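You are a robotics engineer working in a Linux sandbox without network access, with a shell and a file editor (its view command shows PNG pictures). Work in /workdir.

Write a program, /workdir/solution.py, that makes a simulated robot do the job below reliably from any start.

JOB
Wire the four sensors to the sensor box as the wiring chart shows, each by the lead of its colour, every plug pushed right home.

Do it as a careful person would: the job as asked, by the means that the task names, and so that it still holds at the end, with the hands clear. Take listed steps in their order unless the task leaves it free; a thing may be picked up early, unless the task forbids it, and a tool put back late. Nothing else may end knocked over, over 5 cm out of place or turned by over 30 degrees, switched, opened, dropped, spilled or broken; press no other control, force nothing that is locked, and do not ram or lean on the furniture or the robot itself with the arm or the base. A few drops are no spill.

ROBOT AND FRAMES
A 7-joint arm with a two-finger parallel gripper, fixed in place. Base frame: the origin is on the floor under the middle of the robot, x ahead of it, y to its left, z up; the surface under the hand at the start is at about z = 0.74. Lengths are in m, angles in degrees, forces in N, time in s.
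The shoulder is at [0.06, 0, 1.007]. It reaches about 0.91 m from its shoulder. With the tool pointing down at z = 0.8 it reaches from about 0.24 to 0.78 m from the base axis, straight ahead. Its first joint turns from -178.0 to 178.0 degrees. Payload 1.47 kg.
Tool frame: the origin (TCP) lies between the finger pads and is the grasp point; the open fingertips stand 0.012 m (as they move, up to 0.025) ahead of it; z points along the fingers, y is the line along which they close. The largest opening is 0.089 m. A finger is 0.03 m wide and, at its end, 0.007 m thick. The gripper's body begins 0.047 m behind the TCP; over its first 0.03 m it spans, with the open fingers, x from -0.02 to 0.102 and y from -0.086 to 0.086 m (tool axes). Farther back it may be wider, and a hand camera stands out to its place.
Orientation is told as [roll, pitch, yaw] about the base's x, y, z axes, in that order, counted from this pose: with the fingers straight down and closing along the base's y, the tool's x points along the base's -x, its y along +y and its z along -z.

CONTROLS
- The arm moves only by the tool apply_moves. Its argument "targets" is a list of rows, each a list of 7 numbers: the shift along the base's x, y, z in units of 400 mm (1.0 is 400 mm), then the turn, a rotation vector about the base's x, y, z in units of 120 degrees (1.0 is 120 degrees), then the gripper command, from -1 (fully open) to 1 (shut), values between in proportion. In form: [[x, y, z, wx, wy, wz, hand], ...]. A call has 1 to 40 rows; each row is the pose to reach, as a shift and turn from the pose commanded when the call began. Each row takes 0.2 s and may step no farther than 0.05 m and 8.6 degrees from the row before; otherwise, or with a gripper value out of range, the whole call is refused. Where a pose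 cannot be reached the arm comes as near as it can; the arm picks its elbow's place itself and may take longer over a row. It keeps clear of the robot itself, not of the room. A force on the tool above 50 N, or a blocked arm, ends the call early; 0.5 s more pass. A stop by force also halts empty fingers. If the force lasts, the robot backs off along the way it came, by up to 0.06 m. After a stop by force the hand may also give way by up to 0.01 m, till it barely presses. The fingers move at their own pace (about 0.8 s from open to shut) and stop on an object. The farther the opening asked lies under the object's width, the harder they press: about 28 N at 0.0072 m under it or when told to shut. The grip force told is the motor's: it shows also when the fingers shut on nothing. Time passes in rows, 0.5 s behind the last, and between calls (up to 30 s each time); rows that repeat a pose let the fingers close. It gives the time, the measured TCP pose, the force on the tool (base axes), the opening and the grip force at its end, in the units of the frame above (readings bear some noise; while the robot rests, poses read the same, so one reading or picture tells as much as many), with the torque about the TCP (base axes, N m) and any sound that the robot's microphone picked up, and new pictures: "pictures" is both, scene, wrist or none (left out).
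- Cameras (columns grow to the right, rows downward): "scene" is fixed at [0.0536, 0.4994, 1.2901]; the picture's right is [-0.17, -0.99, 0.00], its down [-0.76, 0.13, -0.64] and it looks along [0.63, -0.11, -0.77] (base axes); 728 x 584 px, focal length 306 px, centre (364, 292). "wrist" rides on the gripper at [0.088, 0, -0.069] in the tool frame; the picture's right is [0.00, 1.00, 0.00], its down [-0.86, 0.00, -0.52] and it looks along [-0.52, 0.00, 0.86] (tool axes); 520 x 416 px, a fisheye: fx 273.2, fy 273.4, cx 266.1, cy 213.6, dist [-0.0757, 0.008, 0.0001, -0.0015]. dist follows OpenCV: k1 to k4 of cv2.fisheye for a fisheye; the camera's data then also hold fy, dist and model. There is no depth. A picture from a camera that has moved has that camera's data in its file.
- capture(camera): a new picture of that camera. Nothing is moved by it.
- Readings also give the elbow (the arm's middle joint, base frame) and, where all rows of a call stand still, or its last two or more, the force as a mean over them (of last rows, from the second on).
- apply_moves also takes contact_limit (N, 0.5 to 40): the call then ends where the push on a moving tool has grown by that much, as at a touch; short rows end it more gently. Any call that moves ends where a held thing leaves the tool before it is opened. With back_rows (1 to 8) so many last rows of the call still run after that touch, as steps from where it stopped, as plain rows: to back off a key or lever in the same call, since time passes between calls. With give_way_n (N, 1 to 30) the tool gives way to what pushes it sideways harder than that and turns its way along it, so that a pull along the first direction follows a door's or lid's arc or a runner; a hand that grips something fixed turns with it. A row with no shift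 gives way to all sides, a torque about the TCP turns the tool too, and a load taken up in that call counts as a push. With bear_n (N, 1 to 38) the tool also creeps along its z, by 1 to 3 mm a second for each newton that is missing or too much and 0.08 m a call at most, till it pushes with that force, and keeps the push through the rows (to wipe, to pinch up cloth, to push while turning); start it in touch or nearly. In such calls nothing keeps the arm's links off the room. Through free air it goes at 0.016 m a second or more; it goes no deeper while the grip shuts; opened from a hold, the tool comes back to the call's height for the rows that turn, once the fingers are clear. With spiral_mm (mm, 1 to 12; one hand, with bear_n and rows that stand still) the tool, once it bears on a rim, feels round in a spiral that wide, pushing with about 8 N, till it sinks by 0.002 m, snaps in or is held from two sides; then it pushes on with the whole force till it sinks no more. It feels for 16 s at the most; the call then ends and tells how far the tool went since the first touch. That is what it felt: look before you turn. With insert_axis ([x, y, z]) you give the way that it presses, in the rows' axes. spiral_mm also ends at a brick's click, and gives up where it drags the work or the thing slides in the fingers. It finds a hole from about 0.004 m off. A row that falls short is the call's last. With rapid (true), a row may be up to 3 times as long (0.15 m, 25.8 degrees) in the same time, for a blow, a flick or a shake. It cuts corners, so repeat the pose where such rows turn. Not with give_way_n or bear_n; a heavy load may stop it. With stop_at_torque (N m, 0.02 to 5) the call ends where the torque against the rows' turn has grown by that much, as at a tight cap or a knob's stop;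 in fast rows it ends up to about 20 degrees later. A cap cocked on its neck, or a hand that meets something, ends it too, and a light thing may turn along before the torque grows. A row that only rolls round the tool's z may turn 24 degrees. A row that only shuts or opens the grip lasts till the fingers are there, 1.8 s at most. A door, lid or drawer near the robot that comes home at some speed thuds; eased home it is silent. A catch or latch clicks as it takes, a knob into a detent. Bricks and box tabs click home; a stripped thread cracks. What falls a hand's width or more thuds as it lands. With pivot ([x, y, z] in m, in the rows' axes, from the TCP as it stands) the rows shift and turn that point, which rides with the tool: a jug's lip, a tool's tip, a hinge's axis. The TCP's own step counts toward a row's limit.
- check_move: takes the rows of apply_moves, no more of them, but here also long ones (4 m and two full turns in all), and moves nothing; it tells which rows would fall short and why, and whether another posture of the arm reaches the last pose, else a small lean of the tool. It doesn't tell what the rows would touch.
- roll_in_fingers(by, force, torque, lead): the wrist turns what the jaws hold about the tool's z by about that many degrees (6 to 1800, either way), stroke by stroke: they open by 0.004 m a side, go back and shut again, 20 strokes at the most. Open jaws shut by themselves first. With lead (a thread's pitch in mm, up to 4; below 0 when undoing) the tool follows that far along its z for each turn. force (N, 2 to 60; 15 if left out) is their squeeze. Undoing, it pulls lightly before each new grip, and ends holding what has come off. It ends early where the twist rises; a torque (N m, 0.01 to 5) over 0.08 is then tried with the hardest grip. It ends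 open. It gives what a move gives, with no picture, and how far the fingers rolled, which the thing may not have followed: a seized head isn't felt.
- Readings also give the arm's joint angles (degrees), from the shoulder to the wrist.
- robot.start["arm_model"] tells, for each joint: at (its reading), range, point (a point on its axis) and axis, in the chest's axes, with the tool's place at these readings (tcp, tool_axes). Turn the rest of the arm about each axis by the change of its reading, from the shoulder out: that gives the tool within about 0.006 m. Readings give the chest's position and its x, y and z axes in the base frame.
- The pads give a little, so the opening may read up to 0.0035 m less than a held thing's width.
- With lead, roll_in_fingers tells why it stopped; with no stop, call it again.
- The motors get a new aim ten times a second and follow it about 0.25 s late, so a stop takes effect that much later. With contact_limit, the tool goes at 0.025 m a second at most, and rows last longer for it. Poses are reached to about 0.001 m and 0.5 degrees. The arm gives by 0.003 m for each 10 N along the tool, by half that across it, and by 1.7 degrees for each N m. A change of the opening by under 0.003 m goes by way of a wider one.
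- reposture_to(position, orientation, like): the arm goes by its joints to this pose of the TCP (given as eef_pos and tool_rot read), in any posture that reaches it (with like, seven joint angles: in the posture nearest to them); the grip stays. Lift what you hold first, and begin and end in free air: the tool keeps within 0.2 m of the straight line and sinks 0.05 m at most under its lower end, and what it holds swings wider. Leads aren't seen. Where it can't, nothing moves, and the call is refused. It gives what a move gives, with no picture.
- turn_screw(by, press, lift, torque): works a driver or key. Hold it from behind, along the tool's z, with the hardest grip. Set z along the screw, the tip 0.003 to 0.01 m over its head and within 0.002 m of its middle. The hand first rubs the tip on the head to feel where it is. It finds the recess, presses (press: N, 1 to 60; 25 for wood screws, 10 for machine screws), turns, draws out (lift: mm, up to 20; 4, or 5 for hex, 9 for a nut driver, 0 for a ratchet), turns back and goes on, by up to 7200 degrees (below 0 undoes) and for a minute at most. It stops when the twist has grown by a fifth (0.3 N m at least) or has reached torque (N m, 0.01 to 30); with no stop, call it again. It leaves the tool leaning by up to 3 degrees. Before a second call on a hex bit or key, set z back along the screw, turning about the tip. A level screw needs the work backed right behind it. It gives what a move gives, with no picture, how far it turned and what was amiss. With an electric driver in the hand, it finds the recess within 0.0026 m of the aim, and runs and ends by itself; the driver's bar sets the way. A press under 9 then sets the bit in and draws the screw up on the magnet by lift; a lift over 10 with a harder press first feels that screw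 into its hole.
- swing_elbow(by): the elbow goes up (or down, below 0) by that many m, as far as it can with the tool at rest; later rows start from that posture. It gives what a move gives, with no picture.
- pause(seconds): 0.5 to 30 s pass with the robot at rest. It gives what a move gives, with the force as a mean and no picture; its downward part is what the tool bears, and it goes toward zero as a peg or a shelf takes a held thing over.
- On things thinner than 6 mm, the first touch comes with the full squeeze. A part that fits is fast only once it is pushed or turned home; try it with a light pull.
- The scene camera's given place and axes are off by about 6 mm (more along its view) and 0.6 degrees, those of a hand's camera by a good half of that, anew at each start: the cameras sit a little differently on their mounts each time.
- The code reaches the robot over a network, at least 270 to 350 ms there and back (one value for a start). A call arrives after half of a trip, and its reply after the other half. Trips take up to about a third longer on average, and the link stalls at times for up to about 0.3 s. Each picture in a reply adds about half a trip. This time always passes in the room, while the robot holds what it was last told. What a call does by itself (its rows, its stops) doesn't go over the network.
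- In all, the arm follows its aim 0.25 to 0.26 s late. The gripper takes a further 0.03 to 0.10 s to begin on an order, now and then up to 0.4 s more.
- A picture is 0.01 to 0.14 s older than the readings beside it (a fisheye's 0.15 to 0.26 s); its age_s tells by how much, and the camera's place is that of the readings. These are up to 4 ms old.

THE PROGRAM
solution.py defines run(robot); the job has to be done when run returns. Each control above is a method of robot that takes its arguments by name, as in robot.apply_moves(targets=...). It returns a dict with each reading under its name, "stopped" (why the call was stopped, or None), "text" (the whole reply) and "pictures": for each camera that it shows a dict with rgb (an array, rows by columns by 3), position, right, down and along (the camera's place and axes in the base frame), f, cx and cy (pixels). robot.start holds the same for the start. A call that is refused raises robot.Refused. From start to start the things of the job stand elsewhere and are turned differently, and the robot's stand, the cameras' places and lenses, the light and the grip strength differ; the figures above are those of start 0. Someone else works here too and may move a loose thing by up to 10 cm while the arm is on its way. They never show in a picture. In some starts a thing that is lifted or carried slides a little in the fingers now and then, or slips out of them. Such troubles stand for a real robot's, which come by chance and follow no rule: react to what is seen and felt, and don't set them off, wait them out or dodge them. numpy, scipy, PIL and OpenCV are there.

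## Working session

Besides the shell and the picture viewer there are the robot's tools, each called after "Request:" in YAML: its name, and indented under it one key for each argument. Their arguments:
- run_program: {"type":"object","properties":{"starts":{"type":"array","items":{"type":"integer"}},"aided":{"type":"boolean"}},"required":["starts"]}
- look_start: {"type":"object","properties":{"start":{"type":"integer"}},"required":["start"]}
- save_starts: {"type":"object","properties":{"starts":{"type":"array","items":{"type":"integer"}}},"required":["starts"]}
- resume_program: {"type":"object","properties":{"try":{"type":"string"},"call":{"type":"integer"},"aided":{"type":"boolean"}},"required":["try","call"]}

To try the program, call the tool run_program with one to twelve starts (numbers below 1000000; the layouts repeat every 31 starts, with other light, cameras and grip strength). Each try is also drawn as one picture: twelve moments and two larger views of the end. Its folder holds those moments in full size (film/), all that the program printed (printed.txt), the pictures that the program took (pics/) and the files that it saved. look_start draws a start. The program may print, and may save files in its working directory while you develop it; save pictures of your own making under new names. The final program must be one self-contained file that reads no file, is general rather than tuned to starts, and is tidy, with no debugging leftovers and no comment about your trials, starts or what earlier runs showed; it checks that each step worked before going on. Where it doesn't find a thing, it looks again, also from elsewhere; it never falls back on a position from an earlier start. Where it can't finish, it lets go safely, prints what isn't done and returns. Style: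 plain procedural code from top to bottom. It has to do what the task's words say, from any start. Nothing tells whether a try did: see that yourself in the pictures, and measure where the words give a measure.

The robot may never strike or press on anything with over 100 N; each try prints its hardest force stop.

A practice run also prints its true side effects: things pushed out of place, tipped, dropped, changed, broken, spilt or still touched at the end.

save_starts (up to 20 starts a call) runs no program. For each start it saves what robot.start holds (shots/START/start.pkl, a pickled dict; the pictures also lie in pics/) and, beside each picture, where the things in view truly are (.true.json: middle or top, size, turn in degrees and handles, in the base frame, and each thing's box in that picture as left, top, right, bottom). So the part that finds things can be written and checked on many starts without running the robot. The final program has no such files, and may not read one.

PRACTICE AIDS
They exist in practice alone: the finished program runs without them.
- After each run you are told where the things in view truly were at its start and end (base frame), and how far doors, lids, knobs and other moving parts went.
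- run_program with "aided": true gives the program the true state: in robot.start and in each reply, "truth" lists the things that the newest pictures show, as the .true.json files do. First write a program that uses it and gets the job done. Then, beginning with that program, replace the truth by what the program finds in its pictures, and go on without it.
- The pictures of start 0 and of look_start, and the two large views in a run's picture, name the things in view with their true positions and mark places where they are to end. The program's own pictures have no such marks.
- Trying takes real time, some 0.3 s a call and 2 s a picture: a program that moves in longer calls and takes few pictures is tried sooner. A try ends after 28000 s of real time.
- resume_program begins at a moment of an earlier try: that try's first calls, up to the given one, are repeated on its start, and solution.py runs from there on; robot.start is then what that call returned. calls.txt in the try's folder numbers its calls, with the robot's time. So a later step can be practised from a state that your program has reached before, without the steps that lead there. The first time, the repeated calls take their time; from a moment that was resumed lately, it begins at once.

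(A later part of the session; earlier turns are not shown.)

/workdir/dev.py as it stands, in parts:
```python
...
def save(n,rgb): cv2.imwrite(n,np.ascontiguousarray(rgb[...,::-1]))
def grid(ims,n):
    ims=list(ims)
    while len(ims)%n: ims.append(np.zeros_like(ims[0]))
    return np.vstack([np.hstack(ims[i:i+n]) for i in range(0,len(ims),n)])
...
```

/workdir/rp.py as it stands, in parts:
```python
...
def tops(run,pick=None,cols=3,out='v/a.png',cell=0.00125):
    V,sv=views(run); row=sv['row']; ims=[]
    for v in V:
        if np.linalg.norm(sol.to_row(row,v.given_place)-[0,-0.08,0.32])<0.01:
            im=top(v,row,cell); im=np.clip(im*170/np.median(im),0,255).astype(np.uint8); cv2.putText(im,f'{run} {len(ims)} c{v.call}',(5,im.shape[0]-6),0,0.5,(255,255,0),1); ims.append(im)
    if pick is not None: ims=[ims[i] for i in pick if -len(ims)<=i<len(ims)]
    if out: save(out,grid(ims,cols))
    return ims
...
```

```bash
cd /workdir && cat src/70_act.py src/90_run.py rp.py
```

```text
# --------------------------------------------------- gripping and plugging

def see_nose(view, tip, axis):
    """The tip of the plug in the fingers and its nose's seeming radius, or None."""
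    side = unit(np.cross(axis, view.place - tip))
    slides = np.arange(-0.010, 0.0251, 0.0005)

    def brightness(spots):
        points = np.array([tip + (slides[:, None] + a / 1000) * axis + b / 1000 * side for a, b in spots])
        return sample(np.minimum(view.bright, 0.6), project(view, points)).mean(0)

    contrast = (brightness([(2, -2), (2, 2), (-2, -6.5), (-2, 6.5), (-5, -6.5), (-5, 6.5)])
                - brightness([(-1.5, -2), (-1.5, 2), (-5, -2.5), (-5, 2.5)]))
    if contrast.max() < 0.17:
        return None
    tip = tip + slides[contrast.argmax()] * axis
    for _ in range(2):
        points, outward, of_nose = plug_outline(view, tip, axis)
        pixels, normals, found = find_edges(view, "green", tip, axis, 0.002)
        here = project(view, points)
        misses = ((pixels - here) * normals).sum(1) / ((project(view, points + 0.001 * outward) - here) * normals).sum(1)
        groups = [misses[found & of_nose & (outward @ way > 0.9)] / 1000 for way in (axis, side, -side)]
        if min(len(group) for group in groups) == 0:
            return None
        ahead, right, left = (np.median(group) for group in groups)
        tip = tip + ahead * axis + (right - left) / 2 * side
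    return tip, NOSE_RADIUS + (right + left) / 2


def hand_view(job, view):
    view = colour_view(job, view)
    view.free = np.ones_like(view.seen)
    return view


def let_go(job, opening=WORK_OPENING):
    """Open the fingers and rise clear of the devices."""
    set_opening(job, opening, rows=4)
    place, axes = tool_pose(job)
    shift(job, -0.012 * axes[:, 2], step=0.006, hold=0, contact_limit=8)
    shift(job, (job.row.origin[2] + 0.17 - place[2]) * UP)


def pick_up(job, scene, grip):
    """Grip a plug; gives how it sits in the fingers, or None with the hand empty."""
    plug = levelled(job, grip.plug)
    place, axes = grip_pose(plug, grip.lean, grip.turn)
    go_by_joints(job, place + 0.15 * UP, axes)
    job.opening = grip.opening
    move(job, [(place + 0.06 * UP, axes)], hold=3, pictures="wrist")
    view = mark_free(job, colour_view(job, latest_view(job)))
    plug = levelled(job, fit_plug([*scene.views, view], plug.colour, plug.tip, plug.axis))
    plug = levelled(job, fit_plug([view], plug.colour, plug.tip, plug.axis, firmness=100))
    print("   hover", round(plug.score, 2), ((plug.middle - grip.plug.middle) * 1000).round(1), round(np.degrees(plug.axis[2]))) if job.verbose else 0
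    if plug.score < 0.5 or np.linalg.norm(plug.middle - grip.plug.middle) > 0.005:
        shift(job, 0.09 * UP)
        return None
    place, axes = grip_pose(plug, grip.lean, grip.turn)
    move(job, [(place + 0.025 * UP, axes)], hold=2)
    move(job, [(place, axes)], step=0.005, contact_limit=4)
    short = tool_pose(job)[0][2] - place[2]
    if short > 0.004:
        print("   short", short)
        let_go(job, grip.opening)
        return None
    set_opening(job, 0.0, rows=5, pictures="wrist")
    view = hand_view(job, latest_view(job))
    axis = view.tool_axes @ lean_axes(grip.lean)[0]
    nose = see_nose(view, plug.middle + BODY_MIDDLE * axis, axis)
    print("   grip", round(short * 1000, 1), view.opening, None if nose is None else (((nose[0] - plug.tip) * 1000).round(1), round(nose[1] * 1000, 2))) if job.verbose else 0
    if not 0.012 < view.opening < 0.0172:
        let_go(job, grip.opening)
        return None
    tip, radius = nose or (plug.middle + BODY_MIDDLE * axis, None)
    return SimpleNamespace(colour=plug.colour, lean=grip.lean, radius=radius,
                           tip=(tip - view.tool_place) @ view.tool_axes)


def holding_pose(held, tip, heading):
    """The tool's pose that puts the held plug's tip here, level and pointing this way."""
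    axes = hand_axes(heading, held.lean)
    return tip - axes @ held.tip, axes


def carry(job, colour, slack, goal, heading, lean, **options):
    """Lift the lead over the others and bring the hand to a place; False where something holds it back.

    slack is the length of cable between the fingers and the lead's other plug.
    """
    place, axes = tool_pose(job)
    start_heading, anchor = heading_of(axes[:, 0]), tether(job, colour)
    start_lean = np.degrees(np.arcsin(axes[2, 0]))
    turn = turn_between(start_heading, heading, place)
    poses = [(place + 0.025 * UP, axes)]
    for share, turned in ((0.1, 0), (0.25, 0.1), (0.5, 0.4), (0.75, 0.7), (1, 1)):
        between = place + job.row.axes @ ((goal - place) @ job.row.axes * [share, min(2 * share, 1), 0])
        height = 0.21
        if anchor is not None:
            away = np.linalg.norm((between - anchor)[:2]) + 0.08
            height = np.clip(np.sqrt(max(slack ** 2 - away ** 2, 0)), 0.105, 0.17)
        between[2] = job.row.origin[2] + (min(height, 0.12) if turned == 0 else height)
        poses.append((between, hand_axes(start_heading + turned * turn, start_lean + turned * (lean - start_lean))))
    return move(job, [*poses, (goal, hand_axes(heading, lean))], step=0.025, hold=3, contact_limit=6, **options)


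def put_down(job, opening=WORK_OPENING):
    """Lower what the fingers hold till it rests, and let go."""
    place, axes = tool_pose(job)
    lowest = (place + axes @ [-FINGER_HALF_WIDTH, 0, FINGER_END])[2]
    shift(job, (job.row.origin[2] + 0.004 - lowest) * UP, step=0.005, contact_limit=3)
    let_go(job, opening)


def lay_plug(job, scene, held):
    """Put the held plug down on a free part of the bench."""
    spot, heading = free_place(job, scene, held.colour, 0.0, CABLE_LENGTH, heading_of(tool_pose(job)[1][:, 0]))
    place, axes = holding_pose(held, spot + BODY_MIDDLE * level(heading) + 0.06 * UP, heading)
    carry(job, held.colour, CABLE_LENGTH, place, heading, held.lean)
    put_down(job)


def lay_out(job, scene, grip):
    """Take a lead by its cable and lay it so that its plug can be gripped."""
    go_by_joints(job, grip.place + 0.15 * UP, grip.axes)
    job.opening = CABLE_OPENING
    settle(job, grip.place + 0.05 * UP, grip.axes, within=0.001)
    if not move(job, [(grip.place, grip.axes)], step=0.005, contact_limit=3):
        shift(job, 0.0005 * UP)
    set_opening(job, 0.0, rows=5)
    print("   cable", job.reading["gripper_width"], round((tool_pose(job)[0] - grip.place)[2] * 1000, 1))
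    if not 0.0008 < job.reading["gripper_width"] < 0.007:
        job.missed.append(grip.middle)
        let_go(job)
        return
    slack = CABLE_LENGTH - grip.from_plug
    spot, heading = free_place(job, scene, grip.colour, grip.from_plug + PLUG_END - BODY_MIDDLE, slack,
                               heading_of(grip.sign * grip.axes[:, 0]), grip.sign < 0)
    hover = spot + 0.5 * min(grip.from_plug, 0.1) * level(heading) + (0.08 + grip.from_plug / 2) * UP
    heading += 180 * (grip.sign < 0)
    if carry(job, grip.colour, slack, hover, heading, 0):
        move(job, [(spot + 0.05 * UP, hand_axes(heading, 0))], step=0.01, contact_limit=4)
    put_down(job)


def tip_offset(job, held, socket):
    """Where the held plug's tip is from a socket's mouth, in row coordinates."""
    place, axes = tool_pose(job)
    return (place + axes @ held.tip - job.sockets[socket]) @ job.row.axes


def find_hole(job, held, socket):
    """Try the nose on the socket, from the middle outward, till it goes in."""
    ahead = job.row.axes[:, 1]
    for across, up in ((0, 0.2), (0, 1.9), (0, -1.5), (1.5, 0.2), (-1.5, 0.2), (0, 3.6), (0, -3.2), (0, 5.3), (0, -4.9)):
        tip = job.sockets[socket] + job.row.axes @ [across, -3.5, up] / 1000
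        settle(job, *holding_pose(held, tip, job.row.heading))
        shift(job, 0.010 * ahead, step=0.001, contact_limit=7)
        offset = tip_offset(job, held, socket)
        print("   peck", across, up, (offset * 1000).round(1)) if job.verbose or across or up != 0.2 or offset[1] < 0.0028 else 0
        if offset[1] > 0.0018:
            return np.array([across, 0, up]) / 1000
        shift(job, -0.004 * ahead)
    return None


def push_home(job, held, socket, line):
    """Push the plug along the line on which it went in till it snaps in and bottoms."""
    ahead = job.row.axes[:, 1]
    job.snapped = False
    for _ in range(12):
        drift = (tip_offset(job, held, socket) - line) * [1, 0, 1]
        shift(job, 0.003 * ahead - 0.7 * job.row.axes @ drift, step=0.001, hold=2)
        push, depth = -force_on_tool(job) @ ahead, tip_offset(job, held, socket)[1]
        if push > (18 if job.snapped else 32):
            break
    print("   push", _, round(push, 1), (tip_offset(job, held, socket) * 1000).round(1), job.snapped) if job.verbose or not job.snapped else 0
    shift(job, -0.0003 * push * ahead)
    return job.snapped or (push > 18 and depth > SEATED_DEPTH - 0.001)


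def plug_in(job, held, socket):
    """Take the held plug to its socket and push it home; False with the plug still loose."""
    ahead, mouth = job.row.axes[:, 1], job.sockets[socket]
    place = holding_pose(held, mouth + job.row.axes @ STAND_OFF, job.row.heading)[0]
    if not carry(job, held.colour, CABLE_LENGTH, place, job.row.heading, held.lean, pictures="wrist"):
        print("   carry stopped", job.reading["stopped"])
        return False
    view = hand_view(job, latest_view(job))
    nose = see_nose(view, view.tool_place + view.tool_axes @ held.tip, view.tool_axes @ lean_axes(held.lean)[0])
    if nose is not None:
        tip = (nose[0] - view.tool_place) @ view.tool_axes
        print("   nose", ((tip - held.tip) * 1000).round(1), round(nose[1] * 1000, 2), view.opening) if job.verbose or np.linalg.norm(tip - held.tip) > 0.0015 else 0
        held.tip = tip
    else:
        print("   no nose", view.opening)
    if view.opening < 0.012:
        return False
    move(job, [holding_pose(held, mouth - 0.008 * ahead, job.row.heading)], step=0.01, contact_limit=6)
    line = find_hole(job, held, socket)
    if line is not None and push_home(job, held, socket, line):
        return True
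    shift(job, -0.03 * ahead, step=0.003)
    return False


def run(robot):
    job = SimpleNamespace(robot=robot, reading=robot.start, opening=FULL_OPENING, snapped=False, mount=np.zeros(6),
                          plugged={}, missed=[], laid=[], verbose=False, seat={}, setbacks=dict.fromkeys(LEADS, 0))
    find_row(job)
    views = survey_sockets(job)
    job.robot.saved = dict(row=job.row, mount=job.mount, sockets=job.sockets)
    job.wiring = find_wiring(job, views[0])
    for _ in range(24):
        scene = look_over_bench(job)
        if len(job.plugged) == 8:
            break
        grip = choose_grip(job, scene)
        if grip is None:
            break
        if grip.plug is None:
            print(_, "cable", grip.colour, (to_row(job.row, grip.middle) * 1000).round(), round(grip.from_plug, 3), grip.sign, round(grip.cost, 1))
            lay_out(job, scene, grip)
            continue
        print(_, grip.plug.colour, SOCKET_NAMES[grip.socket], (to_row(job.row, grip.plug.middle) * 1000).round(), round(wrap(heading_of(grip.plug.axis) - job.row.heading)), round(grip.cost, 1), grip.lean, grip.turn)
        held = pick_up(job, scene, grip)
        if held is not None and plug_in(job, held, grip.socket):
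            job.plugged[grip.socket] = held.colour
            let_go(job)
            continue
        job.setbacks[grip.colour] += 1
        if held is None:
            print("   not picked")
        elif job.reading["gripper_width"] > 0.003:
            lay_plug(job, scene, held)
        else:
            let_go(job)
    print(len(job.plugged), [float(x[0]) for x in job.seat.values()], min(x[1] for x in job.seat.values()))
import pickle, numpy as np, cv2, importlib
from types import SimpleNamespace
import sol
from dev import save, grid
def load(run):
    d=pickle.load(open(f'runs/{run}/log.pkl','rb')); return d['log'], d['saved']
def views(run, mount=None):
    log,saved=load(run); out=[]; last=None
    for i,(n,kw,r) in enumerate(log):
        if 'eef_pos' in r: last=r
        if 'wrist' in (r.get('pictures') or {}):
            job=SimpleNamespace(reading={**last,**r},mount=saved['mount'] if mount is None else mount)
            v=sol.latest_view(job); v.call=i; out.append(v)
    return out,saved
def top(view,row,cell=0.00125,z=0.005):
    g=sol.plane_points(sol.from_row(row,[-0.33,0.04,z]),cell*row.axes[:,0],-cell*row.axes[:,1],int(0.68/cell),int(0.35/cell))
    return sol.sample(view.rgb,sol.project(view,g))
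def tops(run,pick=None,cols=3,out='v/a.png',cell=0.00125):
    V,sv=views(run); row=sv['row']; ims=[]
    for v in V:
        if np.linalg.norm(sol.to_row(row,v.given_place)-[0,-0.08,0.32])<0.01:
            im=top(v,row,cell); im=np.clip(im*170/np.median(im),0,255).astype(np.uint8); cv2.putText(im,f'{run} {len(ims)} c{v.call}',(5,im.shape[0]-6),0,0.5,(255,255,0),1); ims.append(im)
    if pick is not None: ims=[ims[i] for i in pick if -len(ims)<=i<len(ims)]
    if out: save(out,grid(ims,cols))
    return ims
def draw_cloud(row,cables,plugs=(),cell=0.00125):
    im=np.full((int(0.35/cell),int(0.68/cell),3),255,np.uint8); h=im.copy()
    for c,P in cables.items():
        for p in sol.to_row(row,P):
            q=(int((p[0]+0.33)/cell),int((0.04-p[1])/cell))
            cv2.circle(im,q,1,sol.LEADS[c][0],-1)
            col=cv2.applyColorMap(np.uint8([[min(255,max(0,p[2]/0.05*255))]]),cv2.COLORMAP_JET)[0,0][::-1]
            cv2.circle(h,q,1,tuple(int(x) for x in col),-1)
    for pl in plugs:
        a,b=[(int((p[0]+0.33)/cell),int((0.04-p[1])/cell)) for p in sol.to_row(row,[pl.tip-0.054*pl.axis,pl.tip])]
        cv2.arrowedLine(im,a,b,(0,0,0),1)
    return im,h
WIRING={'green': (0, 4), 'yellow': (1, 2), 'purple': (6, 5), 'orange': (7, 3)}
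OWNER={s:c for c,ss in WIRING.items() for s in ss}
def scenes(run,pick=None):
    V,sv=views(run); row=sv['row']; n=-1
    for i,v in enumerate(V):
        if np.linalg.norm(sol.to_row(row,v.given_place)-[0,-0.08,0.32])<0.01:
            n+=1
            if pick is not None and n not in pick: continue
            job=SimpleNamespace(row=row,bench_rgb=None,sockets=sv['sockets'],plugged=dict(OWNER),seat={},missed=[],laid=[],wiring=WIRING,verbose=False,setbacks=dict.fromkeys(sol.LEADS,0))
            vs=[sol.colour_view(job,w) for w in V[i-1:i+2]]
            job.plugged={s:c for s,c in OWNER.items() if sol.is_seated(job,vs,s)}
            vs=[sol.mark_free(job,w) for w in vs]
            plugs=[p for c in sol.LEADS for p in sol.find_plugs(job,vs,c)]
            yield n,job,SimpleNamespace(views=vs,plugs=plugs,cables={c:sol.find_cable(job,vs,c,plugs) for c in sol.LEADS})
def desc(job,p): return f"{p.colour} {(sol.to_row(job.row,p.middle)*1000).round()} h{round(sol.wrap(sol.heading_of(p.axis)-job.row.heading))} p{round(np.degrees(np.arcsin(p.axis[2])))} sc{p.score:.2f}"
```

```bash
cd /workdir && cat src/40_row.py src/45_chart.py devtail.py dev.py; ls runs; ls runs/012*/ | head -40
```

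```text
# ------------------------------------------------------ the row of devices

def bearing_of_leads(job):
    """The direction from the base in which the first picture shows lead colours; else the hand's."""
    view = latest_view(job)
    add_colours(view, middle_colour(view))
    line, column = np.nonzero(np.maximum(view.shows["green"], view.shows["purple"]) * (view.bright > 0.3) > 0.6)
    points = at_height(view, np.column_stack([column, line]), BENCH_Z)
    points = points[np.hypot(points[:, 0], points[:, 1]) < 1.2]
    return heading_of(np.median(points, axis=0) if len(points) > 30 else view.tool_place)


def guess_row(view, bearing):
    """The row's rough pose from the devices' colours, or None."""
    seen = clear_of_hand(view)
    red = (np.abs(wrap(view.hue - 2)) < 14) & (view.strength > 0.35)
    blue = (np.abs(wrap(view.hue + 133)) < 18) & (view.strength > 0.4)
    dark = (view.bright < 0.8) & ~red & ~blue
    bench = (view.bright > 0.72) & (view.strength < 0.1)
    parts = [(red, -0.235, 0.020, 0.048), (blue, -0.150, 0.020, 0.048), (dark, 0.0, 0.085, 0.058),
             (dark, 0.150, 0.020, 0.048)]
    probes = []
    for mask, middle, half, depth in parts:
        spread = middle + np.linspace(-half, half, 5)
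        probes.append((mask, 0.078, [(s, d) for s in spread for d in (0.002, depth)]))
        probes.append((mask, 0.012, [(s, 0.0) for s in spread]))
    probes.append((bench, 0.0, [(s, -0.010) for s in np.linspace(-0.25, 0.25, 21)]))
    cell, half = 0.003, 200
    corner = view.place * [1, 1, 0] + 0.15 * level(bearing) - [half * cell, half * cell, 0]
    grid = plane_points(corner, [0, cell, 0], [cell, 0, 0], 2 * half, 2 * half)
    maps = [sample(mask & seen, project(view, grid + (BENCH_Z + z) * UP)) for mask, z, _ in probes]
    best_score, best = 0.62 * len(probes), None
    for heading in bearing + np.arange(-50, 51, 2.0):
        axes, score = make_row(corner, heading).axes[:2, :2], 0
        for values, (_, _, spots) in zip(maps, probes):
            for i, j in (np.array(spots) @ axes.T / cell).round().astype(int):
                score = score + values[90 + i:310 + i, 90 + j:310 + j] / len(spots)
        i, j = np.unravel_index(score.argmax(), score.shape)
        if score[i, j] > best_score:
            best_score, best = score[i, j], make_row(grid[90 + i, 90 + j] + BENCH_Z * UP, heading)
    return best


def face_picture(view, row, middle, half_width, half_height, cell):
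    """The picture laid onto the upright plane through a point, with the points that its pixels show."""
    columns, lines, right = int(half_width / cell), int(half_height / cell), row.axes[:, 0]
    points = plane_points(middle + cell * (lines * UP - columns * right), cell * right, -cell * UP,
                          2 * columns + 1, 2 * lines + 1)
    return sample(view.rgb, project(view, points)), points


def ring_response(picture, cell):
    """How much each place of a face picture looks like a socket: a bright ring round a dark hole."""
    size = int(0.011 / cell)
    radius = np.hypot(*np.mgrid[-size:size + 1, -size:size + 1]) * cell
    pattern = np.exp(-((radius - 0.0084) / 0.0011) ** 2) - 0.7 * (radius < 0.0042)
    grey = np.log(picture.mean(-1) + 10).astype(np.float32)
    grey += np.random.default_rng(0).normal(0, 0.02, grey.shape).astype(np.float32)
    return np.pad(cv2.matchTemplate(grey, pattern.astype(np.float32), cv2.TM_CCOEFF_NORMED), size)


def align_row(view, row):
    """The row's pose from the eight sockets in a picture from in front, or None."""
    cell = 0.0005
    picture, points = face_picture(view, row, from_row(row, [0, 0, SOCKET_HEIGHT]), 0.31, 0.045, cell)
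    response = cv2.dilate(ring_response(picture, cell), np.ones((5, 5), np.uint8))
    best_score, best = 0.3, None
    for turn in np.arange(-6, 6.1, 0.5):
        for depth in np.arange(-0.02, 0.021, 0.002):
            tried = make_row(from_row(row, [0, depth, 0]), row.heading + turn)
            slide, lift = np.meshgrid(np.arange(-0.02, 0.021, 0.001), np.arange(-0.012, 0.013, 0.002))
            local = np.stack(np.broadcast_arrays(slide[..., None] + SOCKET_PLACES, 0.0,
                                                 lift[..., None] + SOCKET_HEIGHT), -1)
            eye, ray = to_row(row, view.place), (from_row(tried, local) - view.place) @ row.axes
            on_plane = eye - ray * eye[1] / ray[..., 1:2] - to_row(row, points[0, 0])
            score = sample(response, on_plane[..., ::2] * [1, -1] / cell).mean(-1) - 3 * np.abs(lift)
            k = np.unravel_index(score.argmax(), score.shape)
            if score[k] > best_score:
                best_score, best = score[k], make_row(from_row(tried, [slide[k], 0, lift[k]]), tried.heading)
    return best


def find_ring(view, row, expected, reach):
    """The pixel of the socket's middle near the expected point, or None."""
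    sight = view.place - expected
    if np.linalg.norm(sight) > 0.27 or -unit(sight) @ row.axes[:, 1] < 0.33:
        return None
    cell = 0.00025
    picture, points = face_picture(view, row, expected, 0.0125 + reach, 0.0125 + reach, cell)
    response = ring_response(picture, cell)
    line, column = np.unravel_index(response.argmax(), response.shape)
    around = points[max(line - 44, 0):line + 45:11, max(column - 44, 0):column + 45:11]
    if response[line, column] < 0.35 or sample(view.seen, project(view, around)).min() < 1:
        return None
    grey = np.log(picture.mean(-1) + 10)
    grey = ndimage.gaussian_filter(grey, 1) - ndimage.gaussian_filter(grey, 12)
    radii, angles = np.arange(4, 42)[:, None], np.arange(48) * np.pi / 24

    def asymmetry(middle):
        circles = ndimage.map_coordinates(grey, [line + middle[1] + radii * np.sin(angles),
                                                 column + middle[0] + radii * np.cos(angles)], order=1, mode="nearest")
        return (circles - circles.mean(1, keepdims=True)).ravel()

    across, down = least_squares(asymmetry, [0.1, 0.1], loss="soft_l1", f_scale=0.05, max_nfev=20).x
    return project(view, points[line, column] + cell * (across * row.axes[:, 0] - down * UP))


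def adjust(views, row, mount, sockets, reach):
    """Fit the camera's mount, the row and its sockets to the rings seen; also gives the error in pixels."""
    sightings = []
    for index, view in enumerate(views):
        for socket, point in enumerate(sockets):
            pixel = find_ring(with_mount(view, mount), row, point, reach)
            if pixel is not None:
                sightings.append((index, socket, pixel))
    if len(sightings) < 20 or len({socket for _, socket, _ in sightings}) < 8:
        return row, mount, sockets, np.inf
    drawing = np.column_stack([SOCKET_PLACES, np.zeros(8), np.full(8, SOCKET_HEIGHT)])

    def unpack(x):
        fitted = make_row(x[6:9], np.degrees(x[9]))
        return fitted, x[:6], from_row(fitted, drawing + x[10:].reshape(8, 3))

    def errors(x):
        points, cameras = unpack(x)[2], [with_mount(view, x[:6]) for view in views]
        misses = [project(cameras[index], points[socket]) - pixel for index, socket, pixel in sightings]
        return np.concatenate([*misses, x[:3] * 0.2 / 0.006, x[3:6] * 0.2 / 0.007, x[10:] * 0.2 / 0.0003])

    first = np.concatenate([mount, row.origin, [np.radians(row.heading)], np.zeros(24)])
    fit = least_squares(errors, first, loss="soft_l1", f_scale=0.3, x_scale=0.001)
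    return *unpack(fit.x), float(np.median(np.linalg.norm(fit.fun[:2 * len(sightings)].reshape(-1, 2), axis=1)))


def look_at_row(job, place, turn, lean):
    """A picture from a place in row coordinates, the hand turned against the row by so much."""
    return colour_view(job, look_from(job, from_row(job.row, place), hand_axes(job.row.heading + turn, lean)))


def find_row(job):
    """Look round for the row of devices and leave its pose in job.row."""
    first = bearing_of_leads(job)
    job.opening = WORK_OPENING
    for turn in (0, 20, -20, 45, -45, 75, -75, 110, -110):
        bearing = first + turn
        pose = camera_pose(0.50 * level(bearing) + (BENCH_Z + 0.41) * UP, hand_axes(bearing, 42))
        if not reposture(job, *pose):
            continue
        set_opening(job, WORK_OPENING, rows=4, pictures="wrist")
        view = latest_view(job)
        job.bench_rgb = middle_colour(view)
        job.row = guess_row(add_colours(view, job.bench_rgb), bearing)
        if job.row is not None:
            return
    raise GiveUp("the sensors and the box were not found")


def survey_sockets(job):
    """Measure the sockets and the camera's mount; gives the pictures taken."""
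    for height in (0.20, 0.18, 0.22):
        front = look_at_row(job, (0, -0.17, height), 0, 50)
        row = align_row(front, job.row)
        if row is None:
            continue
        job.row = row
        views = [front] + [look_at_row(job, place, turn, lean) for place, turn, lean in (
            ((-0.17, -0.10, 0.16), 0, 40), ((-0.13, -0.07, 0.15), 0, 22), ((-0.10, -0.11, 0.15), -60, 15),
            ((0.00, -0.08, 0.15), 0, 22), ((0.10, -0.11, 0.15), 60, 15), ((0.18, -0.07, 0.15), 0, 22),
            ((0.15, -0.11, 0.17), 0, 45))]
        mount = job.mount
        sockets = from_row(row, [(s, 0, SOCKET_HEIGHT) for s in SOCKET_PLACES])
        for reach in (0.014, 0.004):
            row, mount, sockets, error = adjust(views, row, mount, sockets, reach)
        if error < 0.7:
            job.row, job.mount, job.sockets = row, mount, sockets
            return [with_mount(view, mount) for view in views]
    raise GiveUp("the sockets could not be measured")



# --------------------------------------------------------------- the chart

def chart_lines(view, row, points):
    """The two ends of each lead's line, as pixels of the straightened picture, from the top line down."""
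    eye, ray = to_row(row, view.place), (points - view.place) @ row.axes
    behind_row = eye[2] + ray[..., 2] * (0.06 - eye[1]) / ray[..., 1] > 0.07
    pixels, lines = project(view, points), []
    for colour in LEADS:
        labels, count = ndimage.label((sample(view.shows[colour] * view.seen, pixels) > 0.5) & behind_row)
        if count == 0:
            return None
        widths = [box[1].stop - box[1].start for box in ndimage.find_objects(labels)]
        spots = np.argwhere(labels == np.argmax(widths) + 1)[:, ::-1].astype(float)
        middle = spots.mean(0)
        way = np.linalg.svd(spots - middle, full_matrices=False)[2][0]
        way *= np.sign(way[0])
        along = (spots - middle) @ way
        lines.append((colour, middle + np.percentile(along, [1, 99])[:, None] * way))
    return sorted(lines, key=lambda line: line[1][:, 1].mean())


def read_chart(view, front, row):
    """For each lead's colour the sensor's and the box's socket that the chart gives, or None."""
    ahead = unit(row.axes[:, 1] - 0.65 * UP)
    right, down = row.axes[:, 0] / 350, np.cross(ahead, row.axes[:, 0]) / 350
    points = plane_points(view.place + ahead - 400 * right - 250 * down, right, down, 800, 500)
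    lines = chart_lines(view, row, points)
    if lines is None:
        return None
    ends = np.concatenate([line for _, line in lines])
    upright = np.array([[x, 60.0 + 100 * k] for k in range(4) for x in (200.0, 500.0)])
    warp = cv2.findHomography(ends, upright)[0]
    if warp is None or np.abs(cv2.perspectiveTransform(ends[None], warp)[0] - upright).max() > 12:
        return None
    chart = cv2.warpPerspective(sample(view.relative, project(view, points)), warp, (720, 400))
    frames = np.array([np.median(chart[76 + 100 * k:81 + 100 * k, 50:180], axis=(0, 1)) for k in range(4)])
    unlike = np.linalg.norm(frames[:, None] - np.array(SENSOR_COLOURS) / BENCH_RGB, axis=-1)
    labels = [-face_picture(front, row, from_row(row, [SOCKET_PLACES[socket], 0, NUMBER_HEIGHT]), 0.006, 0.008,
                            0.00035)[0].mean(-1) for socket in BOX_SOCKETS]
    alike = np.array([[cv2.matchTemplate(chart[12 + 100 * k:76 + 100 * k, 628:682].mean(-1), label,
                                         cv2.TM_CCOEFF_NORMED).max() for label in labels] for k in range(4)])
    sensors, numbers = linear_sum_assignment(unlike)[1], linear_sum_assignment(-alike)[1]
    if alike[range(4), numbers].min() < 0.6:
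        return None
    return {colour: (SENSOR_SOCKETS[sensor], BOX_SOCKETS[number])
            for (colour, _), sensor, number in zip(lines, sensors, numbers)}


def find_wiring(job, front):
    """Read the chart, from further places if need be."""
    for place, turn, lean in (((0, -0.09, 0.36), 0, 64), ((0, -0.13, 0.36), 0, 68), ((-0.08, -0.08, 0.35), -10, 60),
                              ((0.08, -0.08, 0.35), 10, 60), ((0, -0.05, 0.33), 0, 62)):
        wiring = read_chart(look_at_row(job, place, turn, lean), front, job.row)
        if wiring is not None:
            return wiring
    raise GiveUp("the wiring chart could not be read")


# ---- development only
import pickle as _pickle, traceback as _tb, time as _time
_real_run = run
class _Rec:
    def __init__(s, robot):
        s._r = robot; s.start = robot.start; s.Refused = robot.Refused; s.log = [('start', {}, robot.start)]; s.saved = None
    def __getattr__(s, name):
        f = getattr(s._r, name)
        def g(**kw):
            r = f(**kw); s.log.append((name, kw, r)); return r
        return g
def run(robot):
    rec = _Rec(robot); t = _time.process_time()
    try:
        _real_run(rec)
    except Exception:
        print(_tb.format_exc())
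    finally:
        _pickle.dump(dict(log=rec.log, saved=rec.saved), open('log.pkl', 'wb'))
        print('cpu', round(_time.process_time() - t))
import numpy as np, cv2, pickle, json
def project(cam,P):
    P=np.asarray(P,float); d=P-np.asarray(cam['position'])
    x=d@np.asarray(cam['right']);y=d@np.asarray(cam['down']);z=d@np.asarray(cam['along'])
    if cam.get('model')=='fisheye':
        r=np.hypot(x,y)+1e-12; th=np.arctan2(r,z); k=cam['dist']; t2=th*th
        td=th*(1+t2*(k[0]+t2*(k[1]+t2*(k[2]+t2*k[3]))))
        td=np.where(th<1.35,td,50)
        return np.stack([cam['cx']+cam['f']*td*x/r,cam['cy']+cam['fy']*td*y/r],-1)
    z=np.maximum(z,1e-6)
    return np.stack([cam['cx']+cam['f']*x/z,cam['cy']+cam['f']*y/z],-1)
def plane(cam,o,u,v,nu,nv):
    a,b=np.meshgrid(np.arange(nu),np.arange(nv))
    P=np.asarray(o)+a[...,None]*np.asarray(u)+b[...,None]*np.asarray(v)
    uv=project(cam,P).astype(np.float32)
    return cv2.remap(cam['rgb'],uv[...,0],uv[...,1],cv2.INTER_CUBIC)
def start(i): return pickle.load(open(f'shots/{i}/start.pkl','rb'))
def truth(i):
    T=[]
    for c in('scene','wrist'):
        for t in json.load(open(f'shots/{i}/pics/000_{c}.true.json'))['things']:
            if not any(t['name']==s['name'] and t['centre']==s['centre'] for s in T): T.append(t)
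    return T
def save(n,rgb): cv2.imwrite(n,np.ascontiguousarray(rgb[...,::-1]))
def grid(ims,n):
    ims=list(ims)
    while len(ims)%n: ims.append(np.zeros_like(ims[0]))
    return np.vstack([np.hstack(ims[i:i+n]) for i in range(0,len(ims),n)])
def loadpic(p):
    c=json.load(open(p[:-4]+'.json')); c={k:(np.array(v) if isinstance(v,list) else v) for k,v in c.items()}
    c['rgb']=cv2.imread(p)[...,::-1].copy(); return c
003_start0
004_start0
005_start0
006_start0
007_start10
007_start12
007_start15
007_start2
007_start20
007_start23
007_start5
007_start6
008_start0
008_start10
008_start15
008_start20
009_start0
010_start0
010_start10
010_start15
010_start20
011_start0
012_start1
012_start15
012_start2
012_start20
012_start3
012_start4
012_start5
012_start6
runs/012_start1/:
calls.txt
film
film.png
log.pkl
pics
printed.txt
solution.py

runs/012_start15/:
calls.txt
film
film.png
log.pkl
pics
printed.txt
solution.py

runs/012_start2/:
calls.txt
film
film.png
log.pkl
pics
printed.txt
solution.py

runs/012_start20/:
calls.txt
film
film.png
log.pkl
pics
printed.txt
solution.py

runs/012_start3/:
calls.txt
film
film.png
```

```bash
cd /workdir && for r in runs/012*; do echo == $r; cat $r/printed.txt; done
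```

```text
== runs/012_start1
0 yellow FLOW [  39. -210.    8.] 93 0.0 20 0
1 purple AIR [-158. -201.    8.] -107 0.0 20 0
   no nose 0.0149
   peck 0 0.2 [ 0.   0.4 -0.6]
   peck 0 1.9 [0.9 0.5 1.6]
   peck 0 -1.5 [ 1.1  0.5 -1.7]
   peck 1.5 0.2 [ 1.8  0.7 -0.3]
   peck -1.5 0.2 [-1.6  0.4 -1. ]
   peck 0 3.6 [1.  0.7 2.4]
   peck 0 -3.2 [ 0.2  0.5 -4.1]
   peck 0 5.3 [0.  0.3 5.1]
   peck 0 -4.9 [-0.1  0.4 -4.5]
2 purple AIR [ 122. -101.    8.] -33 0.0 20 0
3 green DOOR [ 62. -52.  12.] -49 5.4 30 12
   short 0.0073906977937633345
   not picked
4 green DOOR [ 62. -52.  11.] -49 3.9 30 0
   short 0.005065648702862191
   not picked
5 green DOOR [ 62. -52.  12.] -49 3.4 30 0
   short 0.0043014508695845555
   not picked
6 green DOOR [ 62. -52.  11.] -49 3.6 30 0
   short 0.0049310320575641775
   not picked
7 cable purple [ 154. -225.   12.] 0.224 1 7.8
   cable 0.0038 -0.1
8 cable yellow [-148.  -75.   33.] 0.068 1 1.5
   cable 0.0033 -2.2
9 cable yellow [-135. -119.   22.] 0.075 1 1.8
   cable 0.0035 -1.2
10 cable yellow [-141. -117.   22.] 0.073 1 2.2
   cable 0.0038 0.0
11 cable purple [  95. -196.   50.] 0.215 1 7.4
   cable 0.004 -0.9
12 cable yellow [-131. -148.   11.] 0.104 1 2.9
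   cable 0.0036 2.1
13 cable purple [  99. -218.   32.] 0.198 1 6.7
   cable 0.0039 0.7
14 cable purple [  90. -219.   26.] 0.193 1 6.5
   cable 0.0034 0.7
15 purple AIR [  18. -232.    9.] -125 0.0 20 0
16 purple BOX 4 [ 64. -61.  15.] 42 4.7 30 0
   short 0.004843984969965298
   not picked
17 purple BOX 4 [ 67. -64.  17.] 42 1.4 20 0
18 cable green [  15. -104.    4.] 0.07 1 1.6
   cable 0.0041 2.1
19 green DOOR [  -0. -110.    7.] -60 3.1 20 0
   short 0.012083235901559464
   not picked
20 green DOOR [  -1. -108.    7.] -58 1.0 20 0
21 cable yellow [-171. -143.    4.] 0.132 1 4.1
   cable 0.004 1.9
22 cable yellow [-165. -151.    4.] 0.136 1 4.4
   cable 0.0038 2.0
23 cable yellow [-166. -165.   16.] 0.116 1 3.4
   cable 0.0034 -1.4
3 [2.5, 0.2, -0.1, -0.7] 0.13
cpu 198
== runs/012_start15
0 purple AIR [ -76. -195.    9.] -77 0.0 20 0
1 purple BOX 4 [  94. -115.    8.] 6 0.0 20 0
   peck 0 0.2 [ 1.9 -0.4 -1.6]
   peck 0 1.9 [-0.1  3.5  0.5]
2 orange TRAY [-83. -84.   7.] -63 0.0 20 0
3 orange BOX 2 [ 15. -87.   8.] 43 0.0 20 0
4 green DOOR [ 87. -74.   7.] 104 0.0 20 0
   short 0.013725075436121226
   not picked
5 green DOOR [ 87. -75.   8.] 105 0.0 20 0
   short 0.014725075436121227
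   not picked
6 green DOOR [ 87. -76.   8.] 104 0.0 20 0
   short 0.012525075436121136
   not picked
7 green DOOR [ 87. -75.   8.] 105 0.0 20 0
   short 0.012725075436121225
   not picked
8 cable yellow [302. -44.   3.] 0.179 1 7.0
   cable 0.004 1.3
9 yellow FLOW [ 124. -135.    8.] -61 3.3 30 0
   no nose 0.0146
10 cable yellow [   8. -183.    5.] 0.115 1 3.5
   cable 0.0041 2.7
11 yellow BOX 1 [ -46. -109.    7.] -62 0.0 20 0
   no nose 0.0147
   peck 0 0.2 [-0.8 -1.1 -1.2]
   peck 0 1.9 [-1.3 -1.4  1.6]
   peck 0 -1.5 [-0.1 -1.1 -3.1]
   peck 1.5 0.2 [ 1.  -1.3  0.2]
   peck -1.5 0.2 [-2.  -1.4  1. ]
   peck 0 3.6 [-0.8 -1.3  2.4]
   peck 0 -3.2 [ 0.1 -1.3 -3.4]
   peck 0 5.3 [-0.1 -1.2  4. ]
   peck 0 -4.9 [-0.1 -1.3 -5.7]
12 yellow BOX 1 [ -45. -168.    8.] -56 0.0 20 0
13 cable green [184. -87.   4.] 0.06 -1 2.2
   cable 0.0036 1.5
14 green DOOR [-243.  -78.    9.] 51 0.0 20 0
   no nose 0.0146
   peck 0 0.2 [-0.1  0.3 -0.6]
   peck 0 1.9 [-2.7  3.9  1.8]
15 cable green [  14. -179.    8.] 0.051 1 0.9
   cable 0.0036 2.7
16 green BOX 3 [ -26. -205.    8.] -131 0.0 20 0
8 [-1.1, -2.3, -0.4, -0.7, -0.7, -0.7, -1.7, -1.0] 0.56
cpu 93
== runs/012_start2
0 yellow FLOW [  45. -208.    8.] 102 0.0 20 0
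1 yellow BOX 1 [ -32. -220.    7.] -81 0.0 20 0
   no nose 0.0148
   peck 0 0.2 [-1.  -0.2 -0.5]
   peck 0 1.9 [ 0.4 -0.1  1.5]
   peck 0 -1.5 [-0.6 -0.1 -2.3]
   peck 1.5 0.2 [2.3 4.1 0. ]
2 cable purple [-120. -183.    5.] 0.029 1 0.0
   cable 0.004 2.7
3 purple AIR [ -36. -173.    9.] -90 0.0 20 0
4 purple BOX 4 [ 50. -66.   8.] 21 0.0 20 0
5 orange TRAY [-22. -87.   8.] -95 0.0 20 0
6 cable orange [  97. -182.   10.] 0.143 1 7.9
   cable 0.0041 4.1
7 orange BOX 2 [  23. -103.   10.] 53 0.0 20 0
8 cable green [185. -63.   7.] 0.04 1 0.4
   cable 0.004 2.5
9 green BOX 3 [-184. -216.    9.] 137 0.0 20 0
   peck 0 0.2 [-0.   0.4  0.5]
   peck 0 1.9 [-0.   1.   2.7]
   peck 0 -1.5 [-0.1 -0.2 -2.5]
   peck 1.5 0.2 [ 1.1  0.3 -0.4]
   peck -1.5 0.2 [-0.2  1.1  1.6]
   peck 0 3.6 [-0.6  4.   2.4]
10 cable green [ 108. -162.   14.] 0.052 1 3.6
   cable 0.0036 0.5
11 green DOOR [-267. -118.    7.] 19 0.0 20 0
   peck 0 0.2 [-0.1  0.2  0. ]
   peck 0 1.9 [-0.1  3.8  1.2]
8 [-1.8, -1.2, 0.8, 1.8, -0.0, -0.4, -0.9, -0.3] 0.54
cpu 62
== runs/012_start20
0 yellow FLOW [ 175. -195.    9.] 116 0.0 20 0
1 yellow BOX 1 [ -46. -166.   11.] -63 2.4 30 0
2 purple AIR [-120. -189.    7.] -81 1.0 20 0
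   carry stopped stopped in row 15: the force on the tool changed by as much as was asked; the commanded pose now lies on the row's line, as far along as the tool got
3 purple AIR [  71. -105.    8.] -58 0.0 20 0
4 cable purple [-12. -89.   4.] 0.053 -1 1.9
   cable 0.0042 2.5
5 orange TRAY [ 74. -51.   8.] -26 0.0 20 0
6 purple BOX 4 [ 163. -133.    7.] -52 0.0 20 0
7 cable orange [  97. -162.    4.] 0.054 1 0.9
   cable 0.004 1.3
8 orange BOX 2 [ 138. -141.    7.] -36 0.0 20 0
   peck 0 0.2 [0.1 0.2 0.4]
   peck 0 1.9 [0.3 3.8 0.6]
9 cable green [ 204. -119.    3.] 0.062 1 1.3
   cable 0.0043 1.3
10 green DOOR [-189.  -94.    6.] 45 0.0 20 0
11 cable green [ -80. -198.   15.] 0.154 1 5.0
   cable 0.0033 -0.4
12 green BOX 3 [-85. -99.  14.] -39 1.0 30 0
8 [-1.8, -0.7, -0.0, -0.1, 0.8, 0.2, -1.3, -0.3] 0.52
cpu 77
== runs/012_start3
0 yellow FLOW [  75. -215.    8.] 89 0.0 20 0
1 purple AIR [-182. -200.    8.] -123 0.0 20 0
2 purple BOX 4 [-148. -218.    7.] 100 0.0 20 0
3 cable yellow [-136.  -83.   39.] 0.076 1 1.8
   cable 0.0035 0.9
4 cable yellow [-136.  -84.   33.] 0.07 1 1.6
   cable 0.0039 -1.0
5 yellow BOX 1 [-149.  -26.   41.] -11 0.0 20 0
   not picked
6 yellow BOX 1 [-149.  -28.   40.] -10 0.0 20 0
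   not picked
7 yellow BOX 1 [-149.  -27.   39.] -9 0.0 20 0
   not picked
8 yellow BOX 1 [-149.  -29.   38.] -14 0.0 20 0
   carry stopped stopped in row 1: the force on the tool changed by as much as was asked; the commanded pose now lies on the row's line, as far along as the tool got
9 yellow BOX 1 [-148.  -28.   43.] -14 0.0 20 0
   not picked
10 yellow BOX 1 [-149.  -26.   44.] -1 0.0 20 0
   not picked
11 cable green [175. -71.   4.] 0.087 1 2.3
   cable 0.0039 0.8
12 green DOOR [-154. -164.    6.] 103 0.0 20 0
13 yellow BOX 1 [-147.  -23.   44.] -9 1.0 30 0
   not picked
14 yellow BOX 1 [-149.  -30.   42.] -12 0.0 20 0
   not picked
15 yellow BOX 1 [-147.  -24.   45.] -8 0.0 20 0
   not picked
16 yellow BOX 1 [-145.  -21.   46.] -15 1.5 20 12
   not picked
17 yellow BOX 1 [-149.  -26.   41.] 1 0.0 20 0
   not picked
18 yellow BOX 1 [-149.  -28.   43.] -5 0.0 20 0
   not picked
19 yellow BOX 1 [-146.  -20.   47.] -12 1.5 20 12
   not picked
20 cable yellow [-137.  -79.   39.] 0.08 1 2.0
   cable 0.0036 -0.1
21 cable yellow [-141.  -78.   38.] 0.076 1 2.1
   cable 0.0036 0.9
22 yellow BOX 1 [-151.  -27.   35.] -8 0.0 20 0
   carry stopped stopped in row 1: the force on the tool changed by as much as was asked; the commanded pose now lies on the row's line, as far along as the tool got
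23 yellow BOX 1 [-152.  -28.   37.] -5 0.0 20 0
   not picked
3 [-3.4, 0.0, 0.2, -1.6] 0.59
cpu 178
== runs/012_start4
0 yellow FLOW [  75. -192.    7.] 74 0.0 20 0
1 yellow BOX 1 [-11. -74.   9.] -28 1.6 20 0
2 cable purple [-122. -166.    5.] 0.023 1 0.3
   cable 0.0039 0.7
3 purple BOX 4 [ -40. -151.    9.] -98 2.5 20 0
4 cable purple [  25. -234.    5.] 0.206 1 7.0
   cable 0.0036 0.6
5 cable purple [  26. -223.   13.] 0.206 1 7.0
   cable 0.0039 0.4
6 cable purple [  39. -226.   17.] 0.201 1 6.8
   cable 0.0036 1.0
7 cable purple [  47. -235.    5.] 0.193 1 6.5
   cable 0.0034 0.9
8 cable purple [  29. -236.    5.] 0.19 1 6.4
   cable 0.0038 0.8
9 cable purple [  -9. -233.    8.] 0.187 1 6.3
   cable 0.0035 0.7
10 cable purple [  70. -219.    8.] 0.229 1 8.4
   cable 0.0039 0.6
11 purple BOX 4 [ 55. -29.  34.] -14 0.0 20 0
   no nose 0.0145
   peck 0 0.2 [-0.5  1.9 -1.3]
   push 8 37.2 [ 0.1 14.6  0.5] False
12 purple BOX 4 [ 54. -40.   8.] -7 0.0 20 0
13 purple AIR [ 233. -125.    7.] -83 0.0 20 0
14 green DOOR [ 146. -100.    8.] 90 2.2 30 0
15 cable green [ -10. -173.    6.] 0.039 1 0.4
   cable 0.0037 0.6
16 green BOX 3 [  73. -165.    6.] -90 5.0 20 -12
17 cable orange [-103.  -76.    6.] 0.029 1 0.1
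   cable 0.0039 0.6
18 orange BOX 2 [-13. -79.   7.] -61 3.9 30 0
19 cable orange [ -71. -173.   13.] 0.192 1 62.6
   cable 0.0 4.4
20 cable orange [ -73. -238.    4.] 0.114 1 15.4
   cable 0.0019 6.1
21 cable orange [ -69. -240.    4.] 0.11 1 15.2
   cable 0.0044 0.6
22 cable orange [ -46. -239.    4.] 0.13 1 13.3
   cable 0.0036 5.4
23 orange TRAY [ 121. -169.    7.] -172 0.0 20 0
8 [-1.4, -0.7, 1.3, 0.8, -0.2, -1.4, 1.0] 0.56
cpu 132
== runs/012_start5
0 yellow FLOW [ 132. -196.    8.] 66 0.0 20 0
1 yellow BOX 1 [  92. -101.    7.] -52 0.0 20 0
2 purple AIR [ -42. -184.    8.] -55 4.4 30 0
   short 0.007453609555839624
   not picked
3 purple AIR [ -40. -186.    9.] -54 1.5 30 0
4 purple BOX 4 [  -5. -101.    7.] 33 0.0 20 0
   no nose 0.0147
5 cable orange [-122.  -95.    5.] 0.025 1 0.2
   cable 0.0036 1.9
6 cable orange [-110. -117.    4.] 0.05 1 0.8
   cable 0.0041 2.9
7 orange TRAY [ -14. -165.    8.] -99 0.0 20 0
8 orange BOX 2 [ 15. -66.  13.] 49 0.0 20 0
9 cable green [118. -64.   5.] 0.023 1 0.3
   cable 0.0036 1.9
10 green DOOR [-179. -154.    9.] 79 0.0 20 0
11 cable green [   6. -158.   15.] 0.044 1 0.5
   cable 0.0036 1.1
12 green BOX 3 [-183.  -87.    7.] -16 0.0 20 0
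8 [-1.4, -1.3, -0.0, 0.6, -0.4, -0.3, -0.7, -1.0] 0.56
cpu 93
== runs/012_start6
0 purple AIR [-155. -205.    6.] -96 0.0 20 0
1 green DOOR [100. -91.   9.] 73 3.5 20 0
   nose [-1.2  1.9 -0.4] 4.04 0.0148
2 green BOX 3 [  1. -50.   7.] -42 0.0 20 0
3 yellow FLOW [  14. -180.    8.] 101 0.0 20 0
4 cable yellow [  28. -146.    9.] 0.043 1 0.5
   cable 0.0035 -1.1
5 yellow BOX 1 [  51. -141.    7.] -10 0.0 20 0
6 cable purple [ 160. -229.    9.] 0.219 1 7.6
   cable 0.0036 -0.5
7 cable purple [  95. -200.   51.] 0.224 1 7.8
   cable 0.0038 0.6
8 cable purple [  95. -193.   48.] 0.227 1 8.4
   cable 0.0035 -0.2
9 cable purple [215. -69.  11.] 0.088 1 2.3
   cable 0.0038 1.6
10 purple BOX 4 [  91. -214.    8.] 174 0.0 20 0
11 cable orange [-309.  -11.    2.] 0.21 1 7.2
   cable 0.0045 0.9
12 cable orange [ 234. -119.   10.] 0.107 1 3.1
   cable 0.0037 -1.3
13 orange BOX 2 [ 101. -170.    8.] 105 0.0 20 0
14 cable orange [ 139. -154.   27.] 0.042 1 0.5
   cable 0.0034 0.2
15 orange TRAY [ 173. -189.    7.] 165 0.0 20 0
8 [-0.9, -0.2, -0.3, 0.4, 0.3, 1.7, 0.3, 0.6] 0.56
cpu 90
```

```bash
cd /workdir && cat > t.py <<'E'
from rp import *
ims=[]
for r in ['012_start1','012_start2','012_start3','012_start4','012_start5','012_start6','012_start15','012_start20']:
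    a=tops(r,[0,-1],out=None)
    ims+=a
save('v/a.png',grid(ims[:12],3)[:, :])
E
python3 t.py; python3 -c "
import cv2;print(cv2.imread('/workdir/v/a.png').shape)"
```

```text
(1120, 1632, 3)
```

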